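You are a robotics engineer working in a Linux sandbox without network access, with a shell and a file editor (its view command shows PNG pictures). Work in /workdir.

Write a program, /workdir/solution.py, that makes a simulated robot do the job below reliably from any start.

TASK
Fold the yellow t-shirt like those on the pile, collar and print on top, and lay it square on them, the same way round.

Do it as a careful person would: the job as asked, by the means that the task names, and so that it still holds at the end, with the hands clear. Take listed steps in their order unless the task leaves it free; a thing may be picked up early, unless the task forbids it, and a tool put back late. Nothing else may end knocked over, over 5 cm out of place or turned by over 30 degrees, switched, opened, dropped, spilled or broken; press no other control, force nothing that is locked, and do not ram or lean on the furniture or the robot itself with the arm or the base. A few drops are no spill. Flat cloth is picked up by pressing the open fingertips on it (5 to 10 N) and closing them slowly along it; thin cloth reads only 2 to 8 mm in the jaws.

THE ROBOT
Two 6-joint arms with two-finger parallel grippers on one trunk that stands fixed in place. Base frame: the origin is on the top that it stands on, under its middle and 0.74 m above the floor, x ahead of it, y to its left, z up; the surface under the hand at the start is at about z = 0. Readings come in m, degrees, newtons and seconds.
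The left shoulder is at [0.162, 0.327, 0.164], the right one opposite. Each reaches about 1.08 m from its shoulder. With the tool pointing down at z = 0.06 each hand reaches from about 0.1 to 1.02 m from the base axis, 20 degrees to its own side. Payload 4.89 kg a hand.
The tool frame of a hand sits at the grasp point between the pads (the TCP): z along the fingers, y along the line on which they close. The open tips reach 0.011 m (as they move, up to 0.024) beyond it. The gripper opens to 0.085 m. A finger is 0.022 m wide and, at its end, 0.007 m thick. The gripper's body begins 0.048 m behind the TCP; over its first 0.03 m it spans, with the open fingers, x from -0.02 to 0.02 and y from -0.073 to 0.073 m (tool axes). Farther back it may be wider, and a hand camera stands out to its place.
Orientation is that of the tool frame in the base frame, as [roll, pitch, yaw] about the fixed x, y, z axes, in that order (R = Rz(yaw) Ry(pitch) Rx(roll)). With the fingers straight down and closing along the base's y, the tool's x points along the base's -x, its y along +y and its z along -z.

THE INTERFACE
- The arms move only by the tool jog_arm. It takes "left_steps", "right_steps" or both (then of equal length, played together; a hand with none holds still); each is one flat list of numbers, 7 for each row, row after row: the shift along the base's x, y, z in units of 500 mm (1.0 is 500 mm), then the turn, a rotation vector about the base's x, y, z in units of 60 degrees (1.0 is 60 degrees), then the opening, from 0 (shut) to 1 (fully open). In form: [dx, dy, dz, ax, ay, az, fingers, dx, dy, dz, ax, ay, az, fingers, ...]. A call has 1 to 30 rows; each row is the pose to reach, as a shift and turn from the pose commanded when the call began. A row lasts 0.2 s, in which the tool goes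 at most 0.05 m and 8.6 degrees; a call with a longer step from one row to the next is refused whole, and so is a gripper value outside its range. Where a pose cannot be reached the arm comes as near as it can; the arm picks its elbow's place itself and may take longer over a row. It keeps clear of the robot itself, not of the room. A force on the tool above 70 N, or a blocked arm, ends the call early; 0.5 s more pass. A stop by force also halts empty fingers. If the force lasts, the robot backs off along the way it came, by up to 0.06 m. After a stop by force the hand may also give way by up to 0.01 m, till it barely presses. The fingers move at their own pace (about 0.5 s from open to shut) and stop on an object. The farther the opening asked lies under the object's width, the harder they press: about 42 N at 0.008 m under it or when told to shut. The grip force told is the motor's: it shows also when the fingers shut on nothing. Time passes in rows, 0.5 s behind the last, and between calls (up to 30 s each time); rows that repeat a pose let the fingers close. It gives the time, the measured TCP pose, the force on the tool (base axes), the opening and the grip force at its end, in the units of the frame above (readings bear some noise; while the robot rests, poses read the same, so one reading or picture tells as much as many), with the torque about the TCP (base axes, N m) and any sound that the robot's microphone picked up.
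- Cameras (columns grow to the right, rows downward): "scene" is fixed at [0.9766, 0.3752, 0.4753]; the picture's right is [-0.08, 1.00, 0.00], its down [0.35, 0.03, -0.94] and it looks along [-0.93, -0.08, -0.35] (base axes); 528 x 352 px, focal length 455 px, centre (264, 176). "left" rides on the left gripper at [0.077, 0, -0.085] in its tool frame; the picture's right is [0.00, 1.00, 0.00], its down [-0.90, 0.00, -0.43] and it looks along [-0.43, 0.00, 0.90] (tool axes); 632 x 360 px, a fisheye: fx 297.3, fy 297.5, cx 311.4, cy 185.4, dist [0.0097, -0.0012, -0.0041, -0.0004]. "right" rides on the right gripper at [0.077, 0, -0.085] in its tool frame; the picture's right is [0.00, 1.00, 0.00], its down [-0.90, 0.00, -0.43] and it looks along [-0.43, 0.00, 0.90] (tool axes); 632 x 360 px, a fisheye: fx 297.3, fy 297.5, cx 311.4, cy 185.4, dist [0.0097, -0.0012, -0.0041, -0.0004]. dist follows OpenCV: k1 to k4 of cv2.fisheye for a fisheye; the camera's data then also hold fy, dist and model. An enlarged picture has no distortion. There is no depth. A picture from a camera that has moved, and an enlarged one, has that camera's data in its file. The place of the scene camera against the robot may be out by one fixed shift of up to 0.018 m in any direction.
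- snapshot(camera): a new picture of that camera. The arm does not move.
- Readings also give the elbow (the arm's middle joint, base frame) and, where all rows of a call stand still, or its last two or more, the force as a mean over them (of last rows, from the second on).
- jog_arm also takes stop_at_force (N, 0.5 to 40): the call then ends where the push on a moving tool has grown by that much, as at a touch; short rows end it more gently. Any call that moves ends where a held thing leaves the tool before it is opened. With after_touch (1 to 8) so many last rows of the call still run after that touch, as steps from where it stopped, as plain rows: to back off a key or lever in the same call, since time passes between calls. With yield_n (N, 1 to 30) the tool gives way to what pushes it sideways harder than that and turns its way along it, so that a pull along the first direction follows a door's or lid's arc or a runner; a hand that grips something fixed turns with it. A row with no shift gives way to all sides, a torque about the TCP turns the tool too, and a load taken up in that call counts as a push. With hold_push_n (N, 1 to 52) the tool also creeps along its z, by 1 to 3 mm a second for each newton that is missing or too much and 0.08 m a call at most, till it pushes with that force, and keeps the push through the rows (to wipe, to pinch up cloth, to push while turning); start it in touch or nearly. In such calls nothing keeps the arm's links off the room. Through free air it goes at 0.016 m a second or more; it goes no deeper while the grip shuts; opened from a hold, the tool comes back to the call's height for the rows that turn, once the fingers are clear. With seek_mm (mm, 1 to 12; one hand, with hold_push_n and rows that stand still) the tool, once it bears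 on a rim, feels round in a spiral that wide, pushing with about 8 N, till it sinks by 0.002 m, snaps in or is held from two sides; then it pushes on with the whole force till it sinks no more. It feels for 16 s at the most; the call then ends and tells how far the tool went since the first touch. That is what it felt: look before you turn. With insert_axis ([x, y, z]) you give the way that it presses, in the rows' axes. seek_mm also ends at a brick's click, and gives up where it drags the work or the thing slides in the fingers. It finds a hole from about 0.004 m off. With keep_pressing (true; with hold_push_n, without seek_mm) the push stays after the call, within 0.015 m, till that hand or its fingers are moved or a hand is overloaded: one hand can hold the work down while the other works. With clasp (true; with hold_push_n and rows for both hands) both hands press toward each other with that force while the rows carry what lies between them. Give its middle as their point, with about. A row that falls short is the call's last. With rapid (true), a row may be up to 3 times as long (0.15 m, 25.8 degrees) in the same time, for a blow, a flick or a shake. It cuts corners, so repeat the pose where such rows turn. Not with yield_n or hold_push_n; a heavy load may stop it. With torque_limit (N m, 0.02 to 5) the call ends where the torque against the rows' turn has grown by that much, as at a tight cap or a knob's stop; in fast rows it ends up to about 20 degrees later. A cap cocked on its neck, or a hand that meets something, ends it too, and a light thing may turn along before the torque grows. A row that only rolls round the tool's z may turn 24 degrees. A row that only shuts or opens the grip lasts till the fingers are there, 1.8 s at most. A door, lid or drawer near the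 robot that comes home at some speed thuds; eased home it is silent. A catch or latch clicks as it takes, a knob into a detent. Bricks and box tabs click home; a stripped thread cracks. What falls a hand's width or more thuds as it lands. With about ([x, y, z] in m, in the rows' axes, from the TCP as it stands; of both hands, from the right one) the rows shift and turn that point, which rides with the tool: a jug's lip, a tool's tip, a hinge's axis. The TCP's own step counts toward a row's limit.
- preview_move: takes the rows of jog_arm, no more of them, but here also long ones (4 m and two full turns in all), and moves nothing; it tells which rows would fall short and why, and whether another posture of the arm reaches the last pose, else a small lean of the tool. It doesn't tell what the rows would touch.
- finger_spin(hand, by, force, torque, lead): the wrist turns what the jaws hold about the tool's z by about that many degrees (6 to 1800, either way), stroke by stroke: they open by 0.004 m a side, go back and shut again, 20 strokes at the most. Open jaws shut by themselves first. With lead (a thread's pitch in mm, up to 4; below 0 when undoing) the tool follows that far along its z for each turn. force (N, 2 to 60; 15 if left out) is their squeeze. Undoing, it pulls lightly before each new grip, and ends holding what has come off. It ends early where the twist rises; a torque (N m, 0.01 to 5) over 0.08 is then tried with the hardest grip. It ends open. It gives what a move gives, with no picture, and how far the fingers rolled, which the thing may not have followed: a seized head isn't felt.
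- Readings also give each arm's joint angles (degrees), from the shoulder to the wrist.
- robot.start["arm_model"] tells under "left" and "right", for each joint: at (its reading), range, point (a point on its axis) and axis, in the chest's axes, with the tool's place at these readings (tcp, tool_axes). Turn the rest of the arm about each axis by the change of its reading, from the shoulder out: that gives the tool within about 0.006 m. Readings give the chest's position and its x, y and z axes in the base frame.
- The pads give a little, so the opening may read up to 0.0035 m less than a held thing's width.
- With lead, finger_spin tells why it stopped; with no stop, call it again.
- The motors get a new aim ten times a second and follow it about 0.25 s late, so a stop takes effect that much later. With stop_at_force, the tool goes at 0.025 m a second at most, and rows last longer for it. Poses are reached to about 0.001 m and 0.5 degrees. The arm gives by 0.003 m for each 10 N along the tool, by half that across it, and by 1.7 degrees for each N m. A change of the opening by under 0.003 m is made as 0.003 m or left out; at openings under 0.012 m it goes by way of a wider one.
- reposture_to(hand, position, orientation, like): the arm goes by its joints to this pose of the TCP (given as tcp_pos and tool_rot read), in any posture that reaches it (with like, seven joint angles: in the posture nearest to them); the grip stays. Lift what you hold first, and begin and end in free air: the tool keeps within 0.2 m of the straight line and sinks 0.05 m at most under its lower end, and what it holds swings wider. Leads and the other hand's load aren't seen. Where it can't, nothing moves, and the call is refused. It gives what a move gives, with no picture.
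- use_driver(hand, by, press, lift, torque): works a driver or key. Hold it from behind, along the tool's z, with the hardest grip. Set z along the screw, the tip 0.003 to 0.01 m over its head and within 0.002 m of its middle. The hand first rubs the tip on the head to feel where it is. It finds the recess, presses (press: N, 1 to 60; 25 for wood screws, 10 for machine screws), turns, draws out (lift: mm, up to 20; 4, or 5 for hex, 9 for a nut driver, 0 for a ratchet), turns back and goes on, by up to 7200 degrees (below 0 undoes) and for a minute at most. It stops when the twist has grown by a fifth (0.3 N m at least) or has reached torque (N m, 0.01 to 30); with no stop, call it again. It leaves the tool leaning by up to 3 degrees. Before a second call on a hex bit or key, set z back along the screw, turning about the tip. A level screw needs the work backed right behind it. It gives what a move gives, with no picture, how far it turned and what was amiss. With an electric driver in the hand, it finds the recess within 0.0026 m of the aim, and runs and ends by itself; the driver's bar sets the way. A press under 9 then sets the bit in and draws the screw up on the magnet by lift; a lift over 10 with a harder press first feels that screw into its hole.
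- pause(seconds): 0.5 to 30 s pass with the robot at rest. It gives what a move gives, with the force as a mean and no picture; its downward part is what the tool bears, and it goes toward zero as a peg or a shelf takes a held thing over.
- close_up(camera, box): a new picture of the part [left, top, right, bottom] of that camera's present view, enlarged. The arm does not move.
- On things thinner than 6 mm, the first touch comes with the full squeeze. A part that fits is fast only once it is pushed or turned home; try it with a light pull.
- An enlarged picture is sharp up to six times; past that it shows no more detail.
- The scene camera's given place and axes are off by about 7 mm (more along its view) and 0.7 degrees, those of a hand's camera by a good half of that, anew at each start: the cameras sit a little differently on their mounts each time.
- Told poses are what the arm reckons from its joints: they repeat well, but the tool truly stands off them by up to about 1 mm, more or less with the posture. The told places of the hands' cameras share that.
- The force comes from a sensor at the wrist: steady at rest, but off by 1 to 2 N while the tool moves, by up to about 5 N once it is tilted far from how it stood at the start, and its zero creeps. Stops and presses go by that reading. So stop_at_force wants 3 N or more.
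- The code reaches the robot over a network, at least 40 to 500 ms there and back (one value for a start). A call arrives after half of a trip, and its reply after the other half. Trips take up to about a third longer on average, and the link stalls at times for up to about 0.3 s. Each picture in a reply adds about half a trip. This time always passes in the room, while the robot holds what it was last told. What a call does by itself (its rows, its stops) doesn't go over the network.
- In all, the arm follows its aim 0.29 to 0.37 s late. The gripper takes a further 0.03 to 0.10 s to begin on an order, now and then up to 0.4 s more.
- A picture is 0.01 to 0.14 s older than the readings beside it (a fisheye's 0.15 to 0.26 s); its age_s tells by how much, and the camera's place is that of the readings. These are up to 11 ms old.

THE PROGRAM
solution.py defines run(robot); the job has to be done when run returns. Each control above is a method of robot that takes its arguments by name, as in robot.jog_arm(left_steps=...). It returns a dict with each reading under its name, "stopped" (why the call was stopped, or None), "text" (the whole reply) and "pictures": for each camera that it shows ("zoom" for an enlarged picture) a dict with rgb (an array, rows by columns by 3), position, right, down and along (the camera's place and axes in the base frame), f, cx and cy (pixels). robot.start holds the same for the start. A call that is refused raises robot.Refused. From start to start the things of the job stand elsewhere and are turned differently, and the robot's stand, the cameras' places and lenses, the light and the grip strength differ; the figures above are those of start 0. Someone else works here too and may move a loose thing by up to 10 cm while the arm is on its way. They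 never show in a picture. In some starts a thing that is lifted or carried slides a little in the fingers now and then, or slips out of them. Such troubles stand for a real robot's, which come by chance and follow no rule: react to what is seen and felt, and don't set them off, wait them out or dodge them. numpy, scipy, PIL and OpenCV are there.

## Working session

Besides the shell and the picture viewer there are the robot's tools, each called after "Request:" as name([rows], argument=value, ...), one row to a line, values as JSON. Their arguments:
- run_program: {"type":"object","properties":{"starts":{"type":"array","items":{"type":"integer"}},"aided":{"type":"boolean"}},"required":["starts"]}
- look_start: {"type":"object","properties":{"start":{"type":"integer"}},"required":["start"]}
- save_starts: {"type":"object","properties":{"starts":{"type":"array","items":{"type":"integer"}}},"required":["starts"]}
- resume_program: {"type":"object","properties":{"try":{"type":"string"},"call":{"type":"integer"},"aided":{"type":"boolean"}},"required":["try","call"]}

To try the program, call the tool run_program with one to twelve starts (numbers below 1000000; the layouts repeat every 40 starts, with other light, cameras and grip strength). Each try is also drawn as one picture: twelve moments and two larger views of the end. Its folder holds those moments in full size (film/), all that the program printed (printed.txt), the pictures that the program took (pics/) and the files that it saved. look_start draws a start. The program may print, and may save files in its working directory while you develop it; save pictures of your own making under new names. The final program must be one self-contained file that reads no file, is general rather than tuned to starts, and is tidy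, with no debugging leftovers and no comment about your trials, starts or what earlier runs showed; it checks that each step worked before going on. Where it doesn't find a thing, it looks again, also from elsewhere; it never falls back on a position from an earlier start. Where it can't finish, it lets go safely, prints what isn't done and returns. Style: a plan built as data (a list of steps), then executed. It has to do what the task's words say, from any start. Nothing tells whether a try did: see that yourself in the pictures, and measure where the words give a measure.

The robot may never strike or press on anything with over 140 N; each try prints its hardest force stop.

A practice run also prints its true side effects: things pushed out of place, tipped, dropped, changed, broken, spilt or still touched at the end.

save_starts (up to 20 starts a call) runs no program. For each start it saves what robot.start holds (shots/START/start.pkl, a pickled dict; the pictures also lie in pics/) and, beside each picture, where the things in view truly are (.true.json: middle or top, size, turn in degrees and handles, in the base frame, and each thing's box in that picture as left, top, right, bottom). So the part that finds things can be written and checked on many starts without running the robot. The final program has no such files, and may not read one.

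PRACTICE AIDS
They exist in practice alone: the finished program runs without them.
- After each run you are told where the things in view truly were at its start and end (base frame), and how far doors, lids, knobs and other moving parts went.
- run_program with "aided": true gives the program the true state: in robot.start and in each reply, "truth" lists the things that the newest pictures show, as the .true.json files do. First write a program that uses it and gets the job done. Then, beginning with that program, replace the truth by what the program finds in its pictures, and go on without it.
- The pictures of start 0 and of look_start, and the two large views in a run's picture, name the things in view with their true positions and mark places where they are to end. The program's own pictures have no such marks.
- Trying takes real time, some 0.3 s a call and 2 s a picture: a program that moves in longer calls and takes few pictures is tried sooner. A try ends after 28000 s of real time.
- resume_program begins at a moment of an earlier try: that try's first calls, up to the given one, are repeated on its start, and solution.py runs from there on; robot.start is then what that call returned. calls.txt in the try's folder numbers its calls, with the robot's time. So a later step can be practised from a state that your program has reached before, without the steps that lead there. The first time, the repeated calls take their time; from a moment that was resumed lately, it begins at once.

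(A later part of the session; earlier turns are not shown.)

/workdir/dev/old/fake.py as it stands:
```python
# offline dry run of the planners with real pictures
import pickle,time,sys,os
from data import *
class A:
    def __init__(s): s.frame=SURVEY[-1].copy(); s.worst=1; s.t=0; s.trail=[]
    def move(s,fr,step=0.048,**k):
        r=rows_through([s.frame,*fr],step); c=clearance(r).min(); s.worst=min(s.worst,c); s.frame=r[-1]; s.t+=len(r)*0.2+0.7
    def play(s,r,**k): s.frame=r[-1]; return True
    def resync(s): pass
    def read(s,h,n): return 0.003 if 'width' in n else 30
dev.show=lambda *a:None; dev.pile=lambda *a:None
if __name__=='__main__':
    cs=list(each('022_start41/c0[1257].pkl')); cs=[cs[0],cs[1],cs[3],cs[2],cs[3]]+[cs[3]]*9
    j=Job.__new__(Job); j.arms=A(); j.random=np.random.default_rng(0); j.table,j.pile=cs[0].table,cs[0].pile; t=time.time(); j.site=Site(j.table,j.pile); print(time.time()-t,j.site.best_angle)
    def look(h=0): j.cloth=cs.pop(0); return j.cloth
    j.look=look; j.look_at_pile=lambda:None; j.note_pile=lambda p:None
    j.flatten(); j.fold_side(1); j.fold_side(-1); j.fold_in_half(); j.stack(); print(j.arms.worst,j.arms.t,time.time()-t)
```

```bash
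cd /workdir; cat dev/vision.py; cat dev/build.py dev/ed.py dev/dev.py; cat dev/t35.py
```

```text
import cv2
from scipy import ndimage
from scipy.optimize import least_squares, minimize
from stroke import *

# ---------------------------------------------------------------- pictures
CAMERA_IN_TOOL = np.array([0.077, 0.0, -0.085])
# The blue, purple, green and red dot of the print: place (toward the collar, to its left) and tint against the cloth.
PRINT_DOTS = 0.0215 * heading(np.array([30.0, -30.0, 90.0, -90.0]))
PRINT_TINTS = unit(np.array([[-0.46, 0.87], [0.22, 0.92], [-0.65, -0.38], [0.62, 0.08]]))
MIDDLE_FROM_PRINT = np.array([0.021, -0.003])
PILE_HALF = np.array([0.112, 0.091])
PILE_TOP = 0.038


class Grid:
    """A raster on the table: columns run along x, rows along y."""

    def __init__(self, centre, half, step):
        self.step, self.origin = step, np.asarray(centre, float) - half
        columns, rows = np.ceil(2 * np.broadcast_to(half, 2) / step).astype(int)
        self.points = self.place(np.stack(np.meshgrid(np.arange(columns), np.arange(rows)), -1))

    def place(self, pixels):
        return self.origin + self.step * np.asarray(pixels, float)

    def sample(self, image, places):
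        column, row = np.moveaxis((places - self.origin) / self.step, -1, 0)
        return ndimage.map_coordinates(np.asarray(image, np.float32), [row, column], order=1, mode="nearest")


class Picture:
    def __init__(self, data, hand):
        self.data, self.hand = data, hand
        self.told_axes = np.stack([data["right"], data["down"], data["along"]], -1)

    def camera(self, mounts):
        """The camera's place and axes, given the shift and turn of each camera on its mount."""
        shift, turn = mounts[self.hand].reshape(2, 3)
        return self.data["position"] + self.told_axes @ shift, self.told_axes @ Rotation.from_rotvec(turn).as_matrix()

    def pixels(self, mounts, places, height):
        position, axes = self.camera(mounts)
        x, y, z = np.moveaxis((places - position[:2]) @ axes[:2] + (height - position[2]) * axes[2], -1, 0)
        scale = 1 / np.maximum(z, 1e-6)
        if self.data.get("model") == "fisheye":
            off_axis = np.hypot(x, y) + 1e-9
            angle = np.minimum(np.arctan2(off_axis, z), 1.4)
            scale = angle * np.polyval([*self.data["dist"][::-1], 1], angle ** 2) / off_axis
        return np.stack([self.data["cx"] + self.data["f"] * x * scale,
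                         self.data["cy"] + self.data.get("fy", self.data["f"]) * y * scale], -1)

    def from_above(self, mounts, grid, height=0.0):
        """The picture drawn on the grid, as if all that it shows lay at this height; black where it shows nothing."""
        pixels = np.clip(self.pixels(mounts, grid.points, height), -9, 9999).astype(np.float32)
        return cv2.remap(self.data["rgb"], pixels, None, cv2.INTER_LINEAR).astype(np.float32)


def blur(image, sigma):
    return cv2.GaussianBlur(np.asarray(image, np.float32), (0, 0), sigma)


def disc(radius):
    return cv2.getStructuringElement(cv2.MORPH_ELLIPSE, (2 * radius + 1,) * 2)


def yellowness(image):
    return (0.4 * image[..., 0] + 0.6 * image[..., 1] - image[..., 2]) * (image[..., 0] > 0.8 * image[..., 1])


def balanced(image, where):
    """The image with its colours relative to that of the bare table, which fills much of the given part."""
    colours = image[where & (image.min(-1) > 10)][::7]
    colours = colours[colours[:, 2] > 0.55 * np.percentile(colours[:, 2], 85)]
    warmth = colours[:, 1] / colours[:, 2]
    return image / np.median(colours[abs(warmth / np.percentile(warmth, 30) - 1) < 0.04], 0)


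def find_table(images, grid):
    """The table top as a box, from the teal line round its rim; None where too little of that line shows."""
    line = 0
    for image in images:
        image = balanced(image, norm(grid.points - (0.22, 0)) < 0.25) + 0.1
        teal = np.minimum(image[..., 1], 1.1 * image[..., 2]) / image[..., 0]
        ridge = cv2.morphologyEx(blur(teal, 0.7), cv2.MORPH_TOPHAT, disc(4))
        line = line + ((ridge > 0.1) & (teal > 1.1) & (image[..., 1] > 0.5))
    places, weights = grid.points[line > 0], np.minimum(line[line > 0], 3) / 3
    edges = np.arange(0.04, 1.3, 0.004)
    angles = np.arange(0, 90, 0.5)[:, None] + [0, 90, 180, 270]
    votes = np.array([np.histogram(places @ way, edges, weights=weights)[0] for way in heading(angles.ravel())])
    votes = ndimage.gaussian_filter1d(votes, 1, axis=-1).reshape(*angles.shape, -1)
    votes = (votes - ndimage.median_filter(votes, (1, 1, 21))) * grid.step
    best = votes.max(-1).sum(-1).argmax()
    seen = votes[best].max(-1) > 0.1
    if seen.sum() < 2:
        return None
    far = np.where(seen, edges[votes[best].argmax(-1)] + 0.002, np.where(heading(angles[best])[:, 0] < 0.3, 0.6, 0.4))
    middle = (far[:2] - far[2:]) / 2 @ heading(angles[best, :2])
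    return Box(middle, angles[best, 0], (far[:2] + far[2:]) / 2)


def find_mounts(pictures, images, grid, table):
    """Each hand camera's true seat on its mount, from where the table's marks show in different pictures."""
    layers, pairs = [], []
    top = table.outside(grid.points) < -0.01
    for image in images:
        image = balanced(image, top)
        grey = blur(image.mean(-1), 0.7) + 0.05
        plain = top & (yellowness(blur(image, 2)) < 0.12) & (abs(np.log(blur(grey, 4))) < 0.45)
        plain = cv2.erode(plain.astype(np.uint8), disc(12))
        layers.append((np.clip(128 + 400 * (grey / blur(grey, 5) - 1), 0, 255).astype(np.uint8), plain))
    for i, j in zip(*np.triu_indices(len(images), 1)):
        marks = cv2.goodFeaturesToTrack(layers[i][0], 60, 0.03, 10, mask=layers[i][1] & layers[j][1])
        if marks is not None:
            there, found, _ = cv2.calcOpticalFlowPyrLK(layers[i][0], layers[j][0], marks, None, maxLevel=2)
            back = cv2.calcOpticalFlowPyrLK(layers[j][0], layers[i][0], there, None, maxLevel=2)[0]
            good = (found > 0) & (norm(back - marks) < 0.3) & (norm(there - marks) * grid.step < 0.03)
            pairs.append(((i, grid.place(marks[good])), (j, grid.place(there[good]))))

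    def corrected(mounts, index, places):
        picture = pictures[index]
        rays = (np.pad(places, ((0, 0), (0, 1))) - picture.data["position"]) @ picture.told_axes
        position, axes = picture.camera(mounts)
        rays = rays @ axes.T
        return position[:2] - rays[:, :2] * position[2] / rays[:, 2:]

    def misfit(values):
        mounts = values.reshape(2, 6) * np.repeat([0.004, 0.007], 3)
        return np.concatenate([values / 2] + [(corrected(mounts, *a) - corrected(mounts, *b)).ravel() / 0.001
                                              for a, b in pairs])
    values = least_squares(misfit, np.zeros(12), loss="soft_l1").x
    fit = least_squares(misfit, values, loss="cauchy")
    return fit.x.reshape(2, 6) * np.repeat([0.004, 0.007], 3)


def tints(image, grid):
    """How much each spot stands out from its surroundings in the tint of each dot of the print."""
    logs = np.log(image + 0.1)
    chroma = np.stack([logs[..., 0] - logs[..., 1], logs[..., 2] - logs[..., 1]], -1)
    return np.moveaxis((blur(chroma, 0.003 / grid.step) - blur(chroma, 0.016 / grid.step)) @ PRINT_TINTS.T, -1, 0)


def find_prints(image, grid, where, least=0.15):
    """The prints whose dots show at least this strongly, each as the box that a folded shirt with this print would fill."""
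    maps = tints(image, grid)

    def strengths(centre, angle):
        dots = centre[..., None, :] + PRINT_DOTS @ np.stack([heading(angle), heading(angle + 90)], -2)
        return np.stack([grid.sample(maps[k], np.atleast_2d(dots[..., k, :])) for k in range(4)], -1)

    blue = maps[0] * where
    peaks = (blue == ndimage.maximum_filter(blue, int(0.03 / grid.step))) & (blue > 0.1)
    angles, found = np.arange(0, 360, 10.0), []
    for spot in grid.points[peaks][np.argsort(-blue[peaks])[:25]]:
        centres = spot - 0.0215 * heading(angles + 30)
        weakest = strengths(centres, angles).min(-1)
        if weakest.max() > 0.04:
            start = np.append(centres[weakest.argmax()] * 1000, angles[weakest.argmax()])
            fit = minimize(lambda v: -strengths(v[:2] / 1000, v[2]).sum(), start, method="Nelder-Mead",
                           options={"initial_simplex": start + 3 * np.eye(4, 3), "xatol": 0.1}).x
            if strengths(fit[:2] / 1000, fit[2]).min() > least:
                found.append(Box(Box(fit[:2] / 1000, fit[2]).place(MIDDLE_FROM_PRINT), wrap(fit[2]), PILE_HALF))
    return found


def cloth_mask(image, grid, table):
    """Where yellow cloth shows, its print included.

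    Yellow stains on the table are paler than the cloth beside them; past the rim, cloth is brighter than the floor."""
    image, outside = blur(image, 0.8), table.outside(grid.points)
    yellow = yellowness(image)
    sure = (outside < 0) & (yellow > 0.15)
    if not sure.any():
        return sure
    level, light = np.median(yellow[sure]), np.median(image[sure, 1])
    needed = np.maximum(0.42 * level * np.clip(image[..., 1] / (0.6 * light), 0.5, 1), 0.1)
    mask = (yellow > needed) & ((outside < 0) | (outside < 0.1) & (image[..., 1] > 0.65 * light))
    nearby = blur(yellow * mask, 0.015 / grid.step) / (blur(mask, 0.015 / grid.step) + 1e-6)
    core = (mask & (yellow > 0.75 * nearby)).astype(np.uint8)
    core = cv2.morphologyEx(core, cv2.MORPH_OPEN, disc(max(round(0.003 / grid.step), 1)))
    core = cv2.morphologyEx(core, cv2.MORPH_CLOSE, disc(round(0.008 / grid.step)))
    return ndimage.binary_fill_holes(mask & (cv2.dilate(core, disc(max(round(0.002 / grid.step), 1))) > 0))


def find_pile(image, grid, table, last_seen):
    """The top shirt of the pile: a print in the midst of a patch of cloth of a folded shirt's size."""
    image = balanced(image, table.outside(grid.points) < 0)
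    cloth, best, best_fit = cloth_mask(image, grid, table), None, 0.5
    for box in find_prints(image, grid, cloth, 0.06):
        outside = box.outside(grid.points)
        filled, ringed = cloth[outside < -0.02].mean(), cloth[abs(outside - 0.03) < 0.01].mean()
        near = last_seen is None or norm(box.centre - last_seen.centre) < 0.13 and abs(wrap(box.angle - last_seen.angle)) < 35
        if near and filled > 0.95 and 1 - ringed > best_fit:
            best, best_fit = box, 1 - ringed
    return best


class Cloth:
    """The loose shirt from above: its mask, where it would not show, and its outline in even steps, counter-clockwise."""
    STEP = 0.002

    def __init__(self, image, grid, mask, hidden):
        self.image, self.grid, self.mask, self.hidden = image, grid, mask, hidden
        self.area, self.centre = mask.sum() * grid.step ** 2, grid.points[mask].mean(0)
        rim = max(cv2.findContours(mask.astype(np.uint8), cv2.RETR_EXTERNAL, cv2.CHAIN_APPROX_NONE)[0], key=len)
        rim = rim if cv2.contourArea(rim, oriented=True) > 0 else rim[::-1]
        rim = ndimage.gaussian_filter1d(grid.place(rim[:, 0]), 2, axis=0, mode="wrap")
        run = np.cumsum(norm(rim - np.roll(rim, 1, 0)))
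        even = np.arange(0, run[-1], self.STEP)
        self.outline = np.stack([np.interp(even, run, rim[:, k], period=run[-1]) for k in (0, 1)], -1)

    def bends(self, steps):
        """The bearing on which the outline comes to each of its places, and by how much it turns left there."""
        coming = bearing(self.outline - np.roll(self.outline, steps, 0))
        return coming, wrap(np.roll(coming, -steps) - coming)

    def corners(self):
        """The outline's convex corners: their indices, and the bearings in which they point."""
        coming, turn = self.bends(15)
        index = np.flatnonzero((turn == ndimage.maximum_filter1d(turn, 25, mode="wrap")) & (turn > 30))
        return index, coming[index] + turn[index] / 2 - 90

    def facings(self):
        """The bearing in which the outline faces outward at each of its places."""
        return bearing(np.roll(self.outline, -10, 0) - np.roll(self.outline, 10, 0)) - 90

    def reach(self, frame, axis, levels):
        """The lowest and the highest coordinate of the cloth along an axis of the frame, at levels of the other."""
        local = frame.local(self.outline)
        near = abs(local[:, 1 - axis] - np.reshape(levels, (-1, 1))) < 0.003
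        return np.where(near, local[:, axis], np.inf).min(-1), np.where(near, local[:, axis], -np.inf).max(-1)


def find_cloth(image, grid, table, hidden):
    """The largest patch of yellow cloth on the table, apart from the hidden places; None if there is none."""
    outside = table.outside(grid.points)
    image = balanced(image, outside < 0)
    labels, count = ndimage.label(cloth_mask(image, grid, table) & ~hidden)
    sizes = np.bincount(labels[outside < 0], minlength=count + 2)[1:]
    return Cloth(image, grid, labels == sizes.argmax() + 1, hidden) if sizes.max() * grid.step ** 2 > 0.008 else None


def hidden_share(frames, hand, places):
    """The share of places on the table that a hand's camera cannot see in each frame."""
    axes, tcp = tool_axes(frames[..., hand, :]), frames[..., hand, None, :3]
    camera = tcp + (axes @ CAMERA_IN_TOOL)[..., None, :]
    targets = np.pad(places, ((0, 0), (0, 1)))
    x, y, z = np.moveaxis((targets - camera) @ axes, -1, 0)
    down, along = -0.9 * x - 0.43 * z, -0.43 * x + 0.9 * z
    off_axis = np.hypot(y, down)
    column, row = np.degrees(np.arctan2(off_axis, along)) / off_axis * np.array([abs(y), down])
    hidden = (column > 55) | (abs(row) > 33) | (row > 8 - np.maximum(column - 30, 0) / 3) & (column > 15)
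    a, b, _ = arm_links(frames)
    for h, links in ((hand, slice(0, 5)), (1 - hand, slice(0, 11))):
        gaps = segment_gaps(camera, targets, a[..., h, links, :], b[..., h, links, :])
        hidden |= (gaps < LINK_RADIUS[links] + 0.01).any(-1)
    return hidden.mean(-1)


def viewpoint(places, now, table):
    """The hand and the frame from which to look at places on the table: all in sight, and from right above."""
    middle, best = (places.min(0) + places.max(0)) / 2, []
    for hand in (0, 1):
        azimuth, frames, slants = bearing(middle - BASES[hand, :2]), [], []
        for back, turn, height, (reach, swing) in product((0, 0.08, 0.16, 0.26, -0.1), range(-90, 91, 30), (0.52, 0.45),
                                                          ((0.3, 40), (0.3, 85), (0.36, 0))):
            frame, yaw = PARKED.copy(), azimuth + turn
            swing *= SIDE[1 - hand]
            frame[1 - hand, [X, Y, YAW]] = [*BASES[1 - hand, :2] + reach * heading(swing), swing]
            pitch = -20 + 90 * back * np.cos(np.radians(turn))
            frame[hand] = [*middle - back * heading(azimuth) + 0.1 * heading(yaw), height, yaw, pitch, 0, 1]
            frames.append(frame)
            slants.append(abs(back) + 0.52 - height)
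        frames = np.array(frames)
        effort = norm(frames[..., :3] - now[:, :3]).max(-1) + abs(frames[..., YAW] - now[:, YAW]).max(-1) / 165
        cost = 20 * hidden_share(frames, hand, places) + 6 * np.array(slants) + 0.5 * effort
        cost += 0.3 * crowding(frames, table).sum(-1) + 10 * (clearance(frames) < 0.008)
        best.append((cost.min(), hand, frames[cost.argmin()]))
    return min(best, key=lambda option: option[0])[1:]
# joins the modules into one file: build.py [dev]
import re,sys
dev=len(sys.argv)>1; parts=[]
for f in ('motion','stroke','vision','shirt','site_','job'):
    lines=[l for l in open(f'/workdir/dev/{f}.py').read().split('\n') if not re.match(r'(import|from) ',l) and (dev or '# DEV' not in l)]
    parts.append('\n'.join(lines).strip('\n'))
head='''"""Folds the loose t-shirt like those on the pile and lays it square on them.

The shirt is lifted with both hands and laid out again until it lies flat on its face. Then its sides are turned in,
its hem is turned up to its collar, and the packet is turned over onto the pile. PLAN, at the end, lists the steps.
"""
import re
from collections import namedtuple
from itertools import product, takewhile

import cv2
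import numpy as np
from scipy import ndimage
from scipy.optimize import least_squares, minimize
from scipy.spatial.transform import Rotation
'''
s=head+'\n'+'\n\n\n'.join(parts)+'\n'
if dev: s+='''
import sys,traceback; sys.path.insert(0,'/workdir/dev'); import dev
real_run=run
def run(robot):
    dev.start()
    try: real_run(robot)
    except Exception: traceback.print_exc(file=sys.stdout)
'''
open('/workdir/solution.py','w').write(s); print(len(s.split('\n')),'lines')
def sub(f,a,b):
    s=open('/workdir/dev/'+f).read(); assert s.count(a)>=1,(f,a); open('/workdir/dev/'+f,'w').write(s.replace(a,b,1))
def between(f,a,b,new):
    s=open('/workdir/dev/'+f).read(); i=s.index(a); j=s.index(b,i) if b else len(s); open('/workdir/dev/'+f,'w').write(s[:i]+new+s[j:])
import os,sys,pickle,cv2,numpy as np,time
np.set_printoptions(precision=3,suppress=True,linewidth=200)
N=0; T=None; PILE=None
def start():
    sys.stdout=open('log.txt','w',buffering=1)
    return int(os.getcwd().split('start')[-1].split('_')[0])
def log(*a): print(*[np.round(x,3) if isinstance(x,(float,np.floating)) else x for x in a],flush=True)
def truth(r):
    global T; T=None
    for t in r.get('truth',[]):
        if 'own_corners' in t: T=t
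def draw(c,marks=()):
    im=np.clip(c.image*105,0,255).astype(np.uint8); px=lambda p:tuple(((np.array(p[:2])-c.grid.origin)/c.grid.step).astype(int).tolist())
    for p,col in marks: cv2.circle(im,px(p),7,col,2)
    return np.ascontiguousarray(im.transpose(1,0,2)[::-1,::-1,::-1])
def cloth(job):
    global N; c=job.cloth; N+=1
    pickle.dump(dict(image=c.image.astype(np.float16),origin=c.grid.origin,step=c.grid.step,mask=c.mask,T=T,table=(job.table.centre,job.table.angle,job.table.half),pile=(job.pile.centre,job.pile.angle)),open(f'c{N:02d}.pkl','wb'))
    log('LOOK',N,'t',job.arms.reply['time_s'],'area',c.area,'pile',job.pile.centre,job.pile.angle,T and (T['own_corners'][:2],T['lies_open'],T['top_z']))
    show(c)
def show(c,pts=()):
    m=[(p,(255,0,0)) for p in pts]
    if T: m+=[(p,(0,80,255)) for p in T['own_corners'][:2]]+[(T['neck'],(0,255,0))]
    im=draw(c,m); S=640; h,w=im.shape[:2]; out=np.zeros((max(S,h),max(S,w),3),np.uint8); a,b=(out.shape[0]-h)//2,(out.shape[1]-w)//2; out[a:a+h,b:b+w]=im
    a,b=(out.shape[0]-S)//2,(out.shape[1]-S)//2; cv2.imwrite(f'c{N:02d}.jpg',out[a:a+S,b:b+S])
def pile(job,picture,h):
    global N; N+=1
    Grid,balanced=[type(job).look.__globals__[n] for n in ("Grid","balanced")]
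    g=Grid((0,0),0.16,0.0005); loc=g.points.copy(); g.points=job.pile.place(loc); im=picture.from_above(job.mounts,g,h)
    im=np.clip(balanced(im,np.ones(im.shape[:2],bool))*105,0,255).astype(np.uint8)
    pickle.dump(dict(data=picture.data,hand=picture.hand,mounts=job.mounts,T=T,pile=(job.pile.centre,job.pile.angle),table=(job.table.centre,job.table.angle,job.table.half)),open(f'p{N:02d}.pkl','wb'))
    a=((0.16-np.array([0.1145,0.0945]))/0.0005).astype(int); cv2.rectangle(im,tuple(a.tolist()),tuple((640-a).tolist()),(255,0,0),1)
    cv2.imwrite(f'c{N:02d}.jpg',np.ascontiguousarray(im.transpose(1,0,2)[::-1,::-1,::-1])); log('PILE',N,job.pile.centre,job.pile.angle,T and {k:v for k,v in T.items() if k in('size','centre','yaw','top_z','lies_open')})
CAP=450
def trace(r):
    if r['time_s']>CAP and min(r['left_tcp_pos'][2],r['right_tcp_pos'][2])>0.3 and min(r['left_gripper_width'],r['right_gripper_width'])>0.07: raise RuntimeError('time cap')
    global t0; t0=globals().get('t0',time.time())
    print(f"  [{time.time()-t0:.0f}s t={r['time_s']}]", *[f"{h[0]}:{np.round(r[h+'_tcp_pos'],3).tolist()} F{r[h+'_wrist_force']} w{r[h+'_gripper_width']} g{r[h+'_grip_force']}" for h in ('left','right')], (r['stopped'] or '')[:90], *[l for l in r['text'].split('\n') if 'reach' in l or 'sound' in l or 'hear' in l], flush=True)
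from data import *
import time
def true_turns(r):
    A=tool_axes(r); R=A[1:]@np.swapaxes(A[:-1],-1,-2); return np.degrees(Rotation.from_matrix(R.reshape(-1,3,3)).magnitude()).reshape(-1,2)
c=load('/workdir/runs/038_start642/c11.pkl'); tb=c.table
H=sorted(find_hems(c,[]),key=lambda h:-h.likeness); g=hem_grasp(H[0],False); fr=centre_line(c,H[0]); print(fr.centre,fr.angle)
print([(lambda w:w and round(w.cost,1))(best_way(s[0],tb)) for s in folding_strokes(fr.centre[None],np.array([fr.angle]),c.pile)])
marks=pinch_marks(g.edges,g.facings,0.028,0)
st=np.array(marks+lift_marks(marks[-1],(1,0),np.array([0.23,-0.09])))
for h,t in choices(st,[(1,0)]):
    w=Way(st,h,t,tb); r=rows_through(w.frames[PINCH_MARKS-1:],0.048); print(t,round(w.cost,1),w.frames[9,:,:3].ravel(),'max true turn',true_turns(r).max())
# the two crossed-arm endings
for name,hands,span,o,a,aim,end in (('682',(0,1),0.503,(0.26,0.215),-30,aim_to_unravel(0.503),[(0.362,0.455,0.156),(0.114,0.016,0.155)]),('623',(1,0),0.364,(0.155,0.335),-75,aim_to_untwist(0.364,False),[(0.34,0.414,0.156),(-0.026,0.307,0.155)])):
    tb=load(f'/workdir/runs/038_start{name}/c04.pkl').table
    s=lay_strokes(np.array([span/2,-span/2])*SIDE[hands[0]],aim,KEEP,np.array([o]),np.array([a]))[0]
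    for h,t in choices(s,[hands]):
        w=Way(s,h,t,tb); f=w.frames[-1]
        if w.clear:
            goal=viewpoint(fringe(Box(o,a).place(np.concatenate([aim.profile,aim.profile*(1,-1)])),0.03),f,tb)[1]; r=rows_through([f,*route(f,goal,tb)],0.04)
            print(name,t,round(w.cost,1),'off',norm(f[:,:3]-end).round(3),f[:,3:6].round().ravel(),'margins',margins(*arm_links(f)),'route',margins(*arm_links(r)).min(0),margins(*arm_links(r[:3]))[:,2])
```

```bash
cd /workdir; for d in runs/038_start{663,630,621,622,619,659,670,623,682} runs/037_start{600,604,610}; do echo $d $(tail -1 $d/calls.txt | cut -c1-80) $(stat -c %y $d/calls.txt | cut -c12-19) $(ls -tr --time-style=full-iso -l $d | sed -n 2p | awk '{print $7}' | cut -c1-8); done; grep -rh "SHORT" runs/038_start{623,682}/log.txt | sort | uniq -c | cut -c1-330; grep -n "preview" -r dev/*.py dev/old/*.py | head
```

```text
runs/038_start663 102 285.2 s close_up 00:00:00 00:00:00
runs/038_start630 125 379.2 s close_up 00:00:00 00:00:00
runs/038_start621 114 298.8 s close_up 00:00:00 00:00:00
runs/038_start622 93 240.6 s close_up 00:00:00 00:00:00
runs/038_start619 165 462.5 s jog_arm 00:00:00 00:00:00
runs/038_start659 174 464.9 s jog_arm 00:00:00 00:00:00
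runs/038_start670 163 476.9 s jog_arm 00:00:00 00:00:00
runs/038_start623 77 251.0 s jog_arm 00:00:00 00:00:00
runs/038_start682 64 218.4 s jog_arm 00:00:00 00:00:00
runs/037_start600 89 226.3 s close_up 00:00:00 00:00:00
runs/037_start604 243 618.6 s close_up 00:00:00 00:00:00
runs/037_start610 193 510.0 s close_up 00:00:00 00:00:00
      1 SHORT ['left hand out of reach, approached as far as the arm can: row 1 (row 1: the arm would meet the other arm; short by 0.03 m and 2.0 degrees)']
      2 SHORT ['right hand out of reach, approached as far as the arm can: row 1 (row 1: the arm would meet the other arm; short by 0.02 m and 4.0 degrees)']
      3 SHORT ['right hand out of reach, approached as far as the arm can: row 1 (row 1: the arm would meet the other arm; short by 0.021 m and 4.0 degrees)']
      2 SHORT ['right hand out of reach, approached as far as the arm can: row 1 (row 1: the arm would meet the other arm; short by 0.023 m and 4.0 degrees)']
      1 SHORT ['right hand out of reach, approached as far as the arm can: row 1 (row 1: the arm would meet the other arm; short by 0.074 m and 4.0 degrees)']
      2 SHORT ['right hand out of reach, approached as far as the arm can: row 1 (row 1: the arm would meet the other arm; short by 0.075 m and 4.0 degrees)']
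      2 SHORT ['right hand out of reach, approached as far as the arm can: row 1 (row 1: the arm would meet the other arm; short by 0.076 m and 4.0 degrees)']
      2 SHORT ['right hand out of reach, approached as far as the arm can: row 1 (row 1: the arm would meet the other arm; short by 0.079 m and 5.0 degrees)']
```

```bash
cd /workdir; cat dev/fake.py dev/fakeall.sh dev/t14.py; cat dev/judge.py
```

```text
# offline kinematic dry run of the whole job with a made-up shirt
import pickle,time,sys,os,io,contextlib
import job as J
from layouts import *
class A:
    def __init__(s,tb): s.frame=SURVEY[-1].copy(); s.worst=1; s.t=0; s.trail=[]; s.tb=tb; s.over=0
    def move(s,fr,step=0.048,**k):
        r=rows_through([s.frame,*fr],step)
        if clearance(r).min()<0 or overreach(*arm_links(r)[:2],s.tb).max()>0.1:
            import traceback; who=[f.name for f in traceback.extract_stack()][-4:-1]; print('   tight',who,round(clearance(r).min(),3),round(overreach(*arm_links(r)[:2],s.tb).max(),3)); pickle.dump((s.frame,fr,s.tb),open(f'/tmp/route_{time.time():.2f}.pkl','wb'))
        pass; s.worst=min(s.worst,clearance(r).min()); s.over=max(s.over,overreach(*arm_links(r)[:2],s.tb).max()); s.frame=r[-1]; s.t+=len(r)*0.2+0.7
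    def play(s,r,**k):
        s.frame=r[min(len(r)-1,5)]; return len(r)<6
    def resync(s): pass
    def read(s,h,n): return 0.003 if 'width' in n else 30
dev.show=lambda *a:None; dev.pile=lambda *a:None
G=Grid((0.3,0),np.array([0.6,0.7]),0.002)
def full(p): p=np.array(p); return np.concatenate([p,p[::-1]*(1,-1)])
SH=np.array([(0,0.159),(0.23,0.162),(0.26,0.186),(0.3,0.21),(0.34,0.182),(0.38,0.133),(0.425,0.05)])
class F(Job):
    def __init__(s,tb,pile,seed):
        s.arms=A(tb); s.random=np.random.default_rng(0); s.r=np.random.default_rng(seed); s.table,s.pile=tb,pile; s.site=Site(tb,pile); s.steps=[]; s.lays=[]; s.failed_picks=[]; s.lenience=0; s.stacked=None
        s.state(Box(s.site.middle-(0.1,0),0,(0,0)),np.array([(-0.03,0.02),(0.05,0.11),(0.15,0.1),(0.2,-0.02),(0.18,-0.12),(0.05,-0.08)]),False)
    def state(s,fr,poly,up): s.fr,s.poly,s.up=fr,poly,up
    def look(s,h=0.0):
        m=np.zeros(G.points.shape[:2],np.uint8); cv2.fillPoly(m,[np.rint((s.fr.place(s.poly)-G.origin)/G.step).astype(np.int32)],1)
        s.cloth=Cloth(None,G,(m>0)&(s.pile.outside(G.points)>0.015),s.pile.outside(G.points)<0.015); J.find_prints=lambda *a:[Box(s.fr.place((0.305,0)),s.fr.angle,PILE_HALF)] if s.up else []
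        s.go(*(lambda f:(f,[f]))(viewpoint(fringe(s.cloth.outline,0.03),s.arms.frame,s.table)[1])); return s.cloth
    def look_at_pile(s): return None
    def note_pile(s,p): return True
    def spread(s,g,w,a):
        aim,place,held=Job.spread(s,g,w,a); c=held[:,:2].mean(0); flip=held[0,LEAN]>0; ang=held[0,FACING]-(0 if flip else 180); s.steps.append(aim.name[:3]+'F'*int(flip)+f'{wrap(ang):.0f}')
        s.lays.append(s.expected); ang+=s.r.normal()*3; up=s.up^flip
        if aim.name=='unravel':
            a2=ang+s.r.choice([0,180])+s.r.uniform(-45,45); s.state(Box(c+0.19*heading(ang)-0.19*heading(a2),a2,(0,0)),full(SH*(0.9,0.9)),bool(s.r.random()<0.5))
        elif aim.name=='untwist': s.state(Box(c+0.34*heading(ang),ang+180,(0,0)),full(SH*(0.85,1)),up)
        else: s.state(Box(c-0.01*heading(ang),ang,(0,0)),full(SH*(0.7 if aim.name=='turn' else 1,1)),up)
        return aim,place,held
    def fold(s,folds):
        folds=list(folds); marks=folds[0]; Job.fold(s,folds); p=s.poly.copy(); facing=marks[0][0,FACING]
        if facing==180: p[:,0]=p[:,0].clip(0.205)
        else: p[:,1]=np.sign(facing)*np.minimum(np.sign(facing)*p[:,1],0.081+p[:,0]*0.036)
        s.poly=p
if __name__=='__main__':
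    seed=int(sys.argv[1]); ims=[]
    for k,(tb,pile) in layouts().items():
        if sys.argv[2:] and str(k) not in sys.argv[2:]: continue
        t=time.time(); log=[]; dev.log=lambda *a:log.append(a); res='ok'
        try: j=F(tb,pile,seed+k); ts=time.time()-t
        except Setback as e: print(k,e); continue
        try: j.flatten(); j.fold_side(1); j.fold_side(-1); j.fold_in_half(); j.stack()
        except Setback as e: res=str(e)
        print(k,res,' '.join(j.steps),f'least {j.site.least_cost:.1f} room {j.arms.worst:.3f} over {j.arms.over:.3f} t {j.arms.t:.0f} cpu {ts:.0f}/{time.time()-t:.0f}','lay',[round(float(a[a.index("cost") +1]),1) for a in [[x if isinstance(x,(str,float)) else 0 for x in a] for a in log if a[0]=='lay']],'fold',[round(float(a[1]),1) for a in log if a[0] in('fold','stack')],*[a for a in log if a[0]=='BLOCKED'],flush=True)
        im,px=canvas(k,tb,pile,170 if len(sys.argv)>8 else 380)
        for i,e in enumerate(j.lays): n=len(e)//2; cv2.polylines(im,[px(np.concatenate([e[:n],e[n:][::-1]]))],True,[(200,200,0),(0,160,0),(200,0,200),(255,0,0)][i%4] if i<len(j.lays)-1 else (0,0,255),1)
        cv2.imwrite(f'/tmp/f{k:02d}.png',im)
#!/bin/bash
cd /workdir/dev; s=$1; shift; L=(${@:-1 2 3 4 5 6 7 8 9 10 11 12 13 14 15 16 17 18 19 20 21 22 23 24 25 26 27 28 30 31 32 33 34 35 36 37 38}); A=(); B=()
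for i in ${!L[@]}; do if ((i%2)); then A+=(${L[i]}); else B+=(${L[i]}); fi; done
rm -f /tmp/f??.png; export OMP_NUM_THREADS=1 OPENBLAS_NUM_THREADS=1
python3 fake.py $s ${A[@]} > /tmp/fa.txt 2>&1 & python3 fake.py $s ${B[@]} > /tmp/fb.txt 2>&1; wait; sort -n /tmp/fa.txt /tmp/fb.txt
python3 -c "
from layouts import *
sheet([cv2.imread(f) for f in sorted(glob.glob('/tmp/f??.png'))],7 if ${#L[@]}>12 else 3)"
from layouts import *
import sys,time
import site_
L=layouts()
for k in map(int,sys.argv[1:]):
    tb,pile=L[k]
    class S(Site):
        def way(s,st,**k):
            w=Site.way(s,st,**k)
            if len(st)==12: print('\n   lay',st[5,:,:2].mean(0),w and round(float(w.cost),1),end=' ')
            return w
        def folding_ways(s,o,a):
            st=folding_strokes(o[None],np.array([a]),s.pile); w=[s.way(x[0]) for x in st]
            print('   ',o,a,[x and (round(float(x.cost),1),x.hands) for x in w],end='')
            return list(takewhile(bool,w))
    t=time.time()
    try:
        s=S(tb,pile); print('\n',k,'hands',s.hands,np.c_[s.known['fold',0.16]],time.time()-t)
    except Setback as e: print(k,e,'pile',pile.centre,pile.angle)
# judge.py RUN [START:ZOOM ...]: the stack from above in the true pile's frame, with measures
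import sys,glob,json,re
from data import *
def pic(f,hand):
    d=json.load(open(f[:-4]+'.json')); d={k:np.array(v) if isinstance(v,list) else v for k,v in d.items()}; d['rgb']=cv2.imread(f)[...,::-1].copy(); return Picture(d,hand)
def true_pile(k):
    for f in glob.glob(f'/workdir/shots/{k%40}/pics/*.true.json'):
        for t in json.load(open(f))['things']:
            if t['name'].startswith('folded') and t['centre'][2]>0.02: return np.array(t['centre'][:2]),t['yaw']
jobs=[(a.split(':')[0],a.split(':')[1]) for a in sys.argv[2:]] or [(d.split('start')[1],None) for d in sorted(glob.glob(f'/workdir/runs/{sys.argv[1]}_start*'))]
ims=[]
for s,z in jobs:
    d=f'/workdir/runs/{sys.argv[1]}_start{s}/pics/'; fs=[f for f in sorted(glob.glob(d+'*.png')) if not f.split('/')[-1].startswith('000')]
    P=[pic(f,int('right' in f)) for f in fs[:6]]; I=[p.from_above(np.zeros((2,6)),WIDE_GRID) for p in P]; tb=find_table(I,WIDE_GRID); M=find_mounts(P,I,WIDE_GRID,tb)
    i=max(i for i,f in enumerate(fs) if f.endswith('_zoom.png') and (z is None or z in f.split('/')[-1])); p=pic(fs[i],int('right' in fs[i-1]))
    c,yaw=true_pile(int(s)); seen=next(b for b in (find_pile(q.from_above(M,WIDE_GRID,PILE_TOP),WIDE_GRID,tb,None) for q in P) if b)
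    pile=Box(c,seen.angle+wrap(yaw+90-seen.angle,180),PILE_HALF); grid=Grid(c,0.25,0.001)
    st=find_cloth(p.from_above(M,grid,0.055),grid,tb,pile.outside(grid.points)>0.12)
    if st is None: print(s,'no stack'); continue
    pr=find_prints(balanced(p.from_above(M,grid,0.078),tb.outside(grid.points)<0),grid,st.mask)
    L=pile.local(st.outline); past=np.array([L[:,0].max()-0.1145,-L[:,0].min()-0.1145,L[:,1].max()-0.0945,-L[:,1].min()-0.0945])*100
    lo,hi=st.reach(pile,1,np.arange(-0.09,0.085,0.005)); b=np.array([hi.max()-np.median(hi),np.median(lo)-lo.min()])*100
    print(s,'past (collar,fold,left,right) cm',past.round(1),'bulge',b.round(1),'print',pr and ((pile.local(pr[0].centre)*100).round(1),round(wrap(pr[0].angle-pile.angle))),'seen pile off',(pile.local(seen.centre)*100).round(1),round(wrap(seen.angle-pile.angle),1))
    g=Grid((0,0),0.16,0.0007); g.points=pile.place(g.points); im=p.from_above(M,g,0.06); im=np.clip(balanced(im,np.ones(im.shape[:2],bool))*105,0,255).astype(np.uint8)
    for grow,col in ((0,(255,0,0)),(0.025,(0,160,255))):
        h=np.array([0.1145,0.0945])+grow; cv2.rectangle(im,tuple(((0.16-h)/0.0007).astype(int).tolist()),tuple(((0.16+h)/0.0007).astype(int).tolist()),col,1)
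    im=np.ascontiguousarray(im.transpose(1,0,2)[::-1,::-1,::-1]); cv2.putText(im,f'{s} {z or ""}',(3,14),0,0.5,(255,255,255),1); ims.append(im)
sheet(ims,min(4,len(ims)))
```

```bash
cd /workdir; grep -v "^  \[" runs/038_start630/log.txt | cut -c1-220 | head -50; grep -n -B8 "BLOCKED" runs/038_start630/log.txt | cut -c1-260
```

```text
survey [0.114 0.029] 45.0 [0.473 0.147] 135.606
LOOK 1 t 11.6 area 0.035 pile [0.473 0.146] 135.602 ([[0.211, 0.066, 0.001], [0.21, 0.0, 0.001]], 0.24, 0.073)
site [0.17  0.215] -75.0 6.709
hems [(np.float64(0.43), np.float64(0.25), np.float64(0.208)), (np.float64(0.4), np.float64(0.18), np.float64(0.268))] False
lay unravel (1, 0) span 0.291 [ 0.29 -0.01] 172.5 flip True cost 12.168 pick 0.105 way 3.241
BLOCKED an arm was stopped
LOOK 2 t 79.4 area 0.026 pile [0.472 0.146] 135.705 ([[0.206, 0.163, 0.002], [0.237, 0.126, 0.001]], 0.18, 0.087)
hems [(np.float64(0.38), np.float64(0.15), np.float64(0.209)), (np.float64(0.16), np.float64(0.03), np.float64(0.196))] False
BLOCKED there is no room to lay the shirt out
LOOK 3 t 119.8 area 0.042 pile [0.473 0.146] 135.671 ([[0.219, 0.091, 0.002], [0.358, 0.061, 0.002]], 0.29, 0.066)
hems [(np.float64(0.54), np.float64(0.35), np.float64(0.222)), (np.float64(0.52), np.float64(0.33), np.float64(0.246))] False
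lay unravel (1, 0) span 0.444 [0.11  0.005] -45.0 flip False cost 6.394 pick 1.627 way 0.762
LOOK 4 t 168.1 area 0.067 pile [0.473 0.146] 135.671 ([[0.258, -0.178, 0.002], [-0.009, -0.156, 0.002]], 0.46, 0.033)
hems [(np.float64(0.44), np.float64(0.52), np.float64(0.302)), (np.float64(0.37), np.float64(0.38), np.float64(0.319))] False
lay unravel (0, 1) span 0.44 [0.11  0.005] -45.0 flip False cost 6.39 pick 0.018 way 0.753
LOOK 5 t 200.1 area 0.075 pile [0.472 0.145] 135.708 ([[0.24, -0.188, 0.012], [-0.043, -0.18, 0.009]], 0.51, 0.033)
hems [(np.float64(0.49), np.float64(0.55), np.float64(0.306)), (np.float64(0.36), np.float64(0.39), np.float64(0.319))] False
lay open (1, 0) span 0.288 [ 0.365 -0.13 ] 120.0 flip False cost 8.133 pick 0.003 way 0.649
LOOK 6 t 232.5 area 0.116 pile [0.473 0.146] 135.363 ([[0.496, -0.051, 0.012], [0.238, -0.187, 0.006]], 0.81, 0.042)
hems [(np.float64(0.88), np.float64(0.94), np.float64(0.315)), (np.float64(0.78), np.float64(0.57), np.float64(0.318))] False
lay turn (1, 0) span 0.288 [ 0.35  -0.115] 157.5 flip False cost 1.85 pick 0.0 way 0.213
LOOK 7 t 263.2 area 0.083 pile [0.473 0.146] 135.363 ([[0.409, 0.025, 0.009], [0.289, -0.245, 0.007]], 0.56, 0.044)
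hems [(np.float64(0.53), np.float64(1.01), np.float64(0.31)), (np.float64(0.39), np.float64(0.73), np.float64(0.345))] False
lay fold (1, 0) span 0.288 [0.17  0.215] -75.0 flip False cost 11.304 pick 0.0 way 1.548
LOOK 8 t 299.0 area 0.126 pile [0.473 0.146] 134.983 ([[0.022, 0.183, 0.006], [0.315, 0.245, 0.007]], 0.85, 0.028)
hems [(np.float64(0.91), np.float64(0.83), np.float64(0.317)), (np.float64(0.82), np.float64(0.59), np.float64(0.239))] False
fold 0.051 0.022 (0, 1)
LOOK 9 t 317.2 area 0.1 pile [0.473 0.146] 135.244 ([[0.023, 0.186, 0.007], [0.209, 0.228, 0.025]], 0.68, 0.034)
side [0.079 0.081 0.084 0.085 0.087 0.087 0.088 0.089 0.09  0.091 0.091 0.091 0.091 0.092 0.092 0.092 0.091]
fold 0.14 0.016 (0, 1)
LOOK 10 t 330.3 area 0.075 pile [0.473 0.146] 135.0 ([[0.139, 0.212, 0.029], [0.208, 0.228, 0.025]], 0.51, 0.035)
side [0.084 0.084 0.084 0.086 0.089 0.091 0.093 0.094 0.095 0.095 0.095 0.094 0.095 0.094 0.094 0.095 0.096]
fold 2.299 0.012 (0, 1)
LOOK 11 t 350.3 area 0.038 pile [0.473 0.146] 134.779 ([[0.24, -0.164, 0.008], [0.309, -0.15, 0.014]], 0.27, 0.047)
half [ 0.194 -0.096] [0.411 0.096] [[-0.094 -0.096 -0.096 -0.096 -0.095 -0.094 -0.095 -0.096]
 [ 0.093  0.092  0.093  0.095  0.094  0.095  0.096  0.095]] [0.196 0.199]
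PILE 12 [0.472 0.146] 135.145 {'centre': [0.247, -0.063, 0.014], 'top_z': 0.047, 'lies_open': 0.27}
fold 1.104 0.013 (1, 0)
PILE 13 [0.472 0.146] 135.145 {'centre': [0.493, 0.137, 0.06], 'top_z': 0.086, 'lies_open': 0.27}
inspect [0.015 0.01 ] [0.005 0.004] [ 0.003 -0.017] -8.726
The shirt is folded and lies on the pile.
9-  [265s t=44.5] l:[0.247, 0.222, 0.199] F[0.0, 0.2, 0.1] w0.0432 g0.0 r:[0.216, -0.044, 0.219] F[0.3, -0.3, 0.6] w0.0432 g0.0 
10-  [269s t=46.0] l:[0.199, 0.173, 0.063] F[0.6, 0.0, 0.7] w0.0328 g0.1 r:[0.188, -0.074, 0.063] F[0.5, -0.1, 0.5] w0.0331 g0.0 
11-  [299s t=48.9] l:[0.202, 0.155, 0.028] F[0.2, 1.9, 14.6] w0.0032 g20.8 r:[0.191, -0.056, 0.028] F[-0.2, -3.3, 9.7] w0.0072 g2.6 
12-  [323s t=51.3] l:[0.202, 0.156, 0.028] F[0.6, 1.3, 13.1] w0.0032 g21.0 r:[0.192, -0.057, 0.029] F[0.1, -0.6, 0.9] w0.0035 g21.2 
13-  [360s t=55.2] l:[0.25, 0.047, 0.554] F[0.7, 0.6, 0.1] w0.0029 g20.6 r:[0.25, -0.167, 0.553] F[0.0, 0.1, -0.3] w0.0032 g20.9 
14-  [379s t=58.1] l:[0.251, 0.092, 0.553] F[0.3, -2.6, -0.9] w0.0029 g21.2 r:[0.251, -0.212, 0.554] F[0.1, 2.4, -0.5] w0.0032 g20.8 stopped in row 12 (right hand): the force on the tool changed by as much as was asked; the
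15-lay unravel (1, 0) span 0.291 [ 0.29 -0.01] 172.5 flip True cost 12.168 pick 0.105 way 3.241
16-  [438s t=65.0] l:[-0.22, 0.197, 0.553] F[-0.3, 0.1, 0.3] w0.0023 g21.1 r:[-0.245, -0.087, 0.553] F[0.3, -0.3, 0.4] w0.0 g17.4 stopped in row 16 (right hand): the held thing left the tool; the commanded pose is now th
17:BLOCKED an arm was stopped
--
21-  [526s t=79.4] l:[0.42, 0.42, 0.42] F[0.4, -0.9, 0.0] w0.0853 g0.1 r:[0.165, 0.125, 0.52] F[0.5, -0.2, -1.0] w0.0853 g0.0 
22-LOOK 2 t 79.4 area 0.026 pile [0.472 0.146] 135.705 ([[0.206, 0.163, 0.002], [0.237, 0.126, 0.001]], 0.18, 0.087)
23-hems [(np.float64(0.38), np.float64(0.15), np.float64(0.209)), (np.float64(0.16), np.float64(0.03), np.float64(0.196))] False
24-  [547s t=86.8] l:[0.142, 0.182, 0.065] F[0.5, 0.2, 0.3] w0.0331 g0.1 r:[0.312, 0.072, 0.063] F[-0.2, -0.5, 0.3] w0.0325 g0.2 
25-  [582s t=89.3] l:[0.158, 0.177, 0.033] F[-6.6, 4.4, 29.9] w0.0072 g5.2 r:[0.3, 0.08, 0.029] F[2.8, -2.0, 10.6] w0.0032 g21.1 
26-  [604s t=90.6] l:[0.159, 0.177, 0.033] F[-6.1, 3.1, 29.7] w0.0052 g14.5 r:[0.3, 0.08, 0.029] F[2.9, -2.2, 10.5] w0.0032 g20.5 
27-  [662s t=96.1] l:[0.252, 0.028, 0.554] F[-0.1, -0.9, 0.0] w0.0049 g13.4 r:[0.25, -0.148, 0.554] F[-0.4, 0.0, -0.6] w0.0032 g21.1 
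28-  [705s t=101.2] l:[0.252, 0.13, 0.554] F[0.1, -2.7, -0.1] w0.0049 g13.7 r:[0.25, -0.25, 0.554] F[-0.3, 2.7, 0.3] w0.0035 g20.9 stopped in row 23 (left hand): the force on the tool changed by as much as was asked; the 
29:BLOCKED there is no room to lay the shirt out
```

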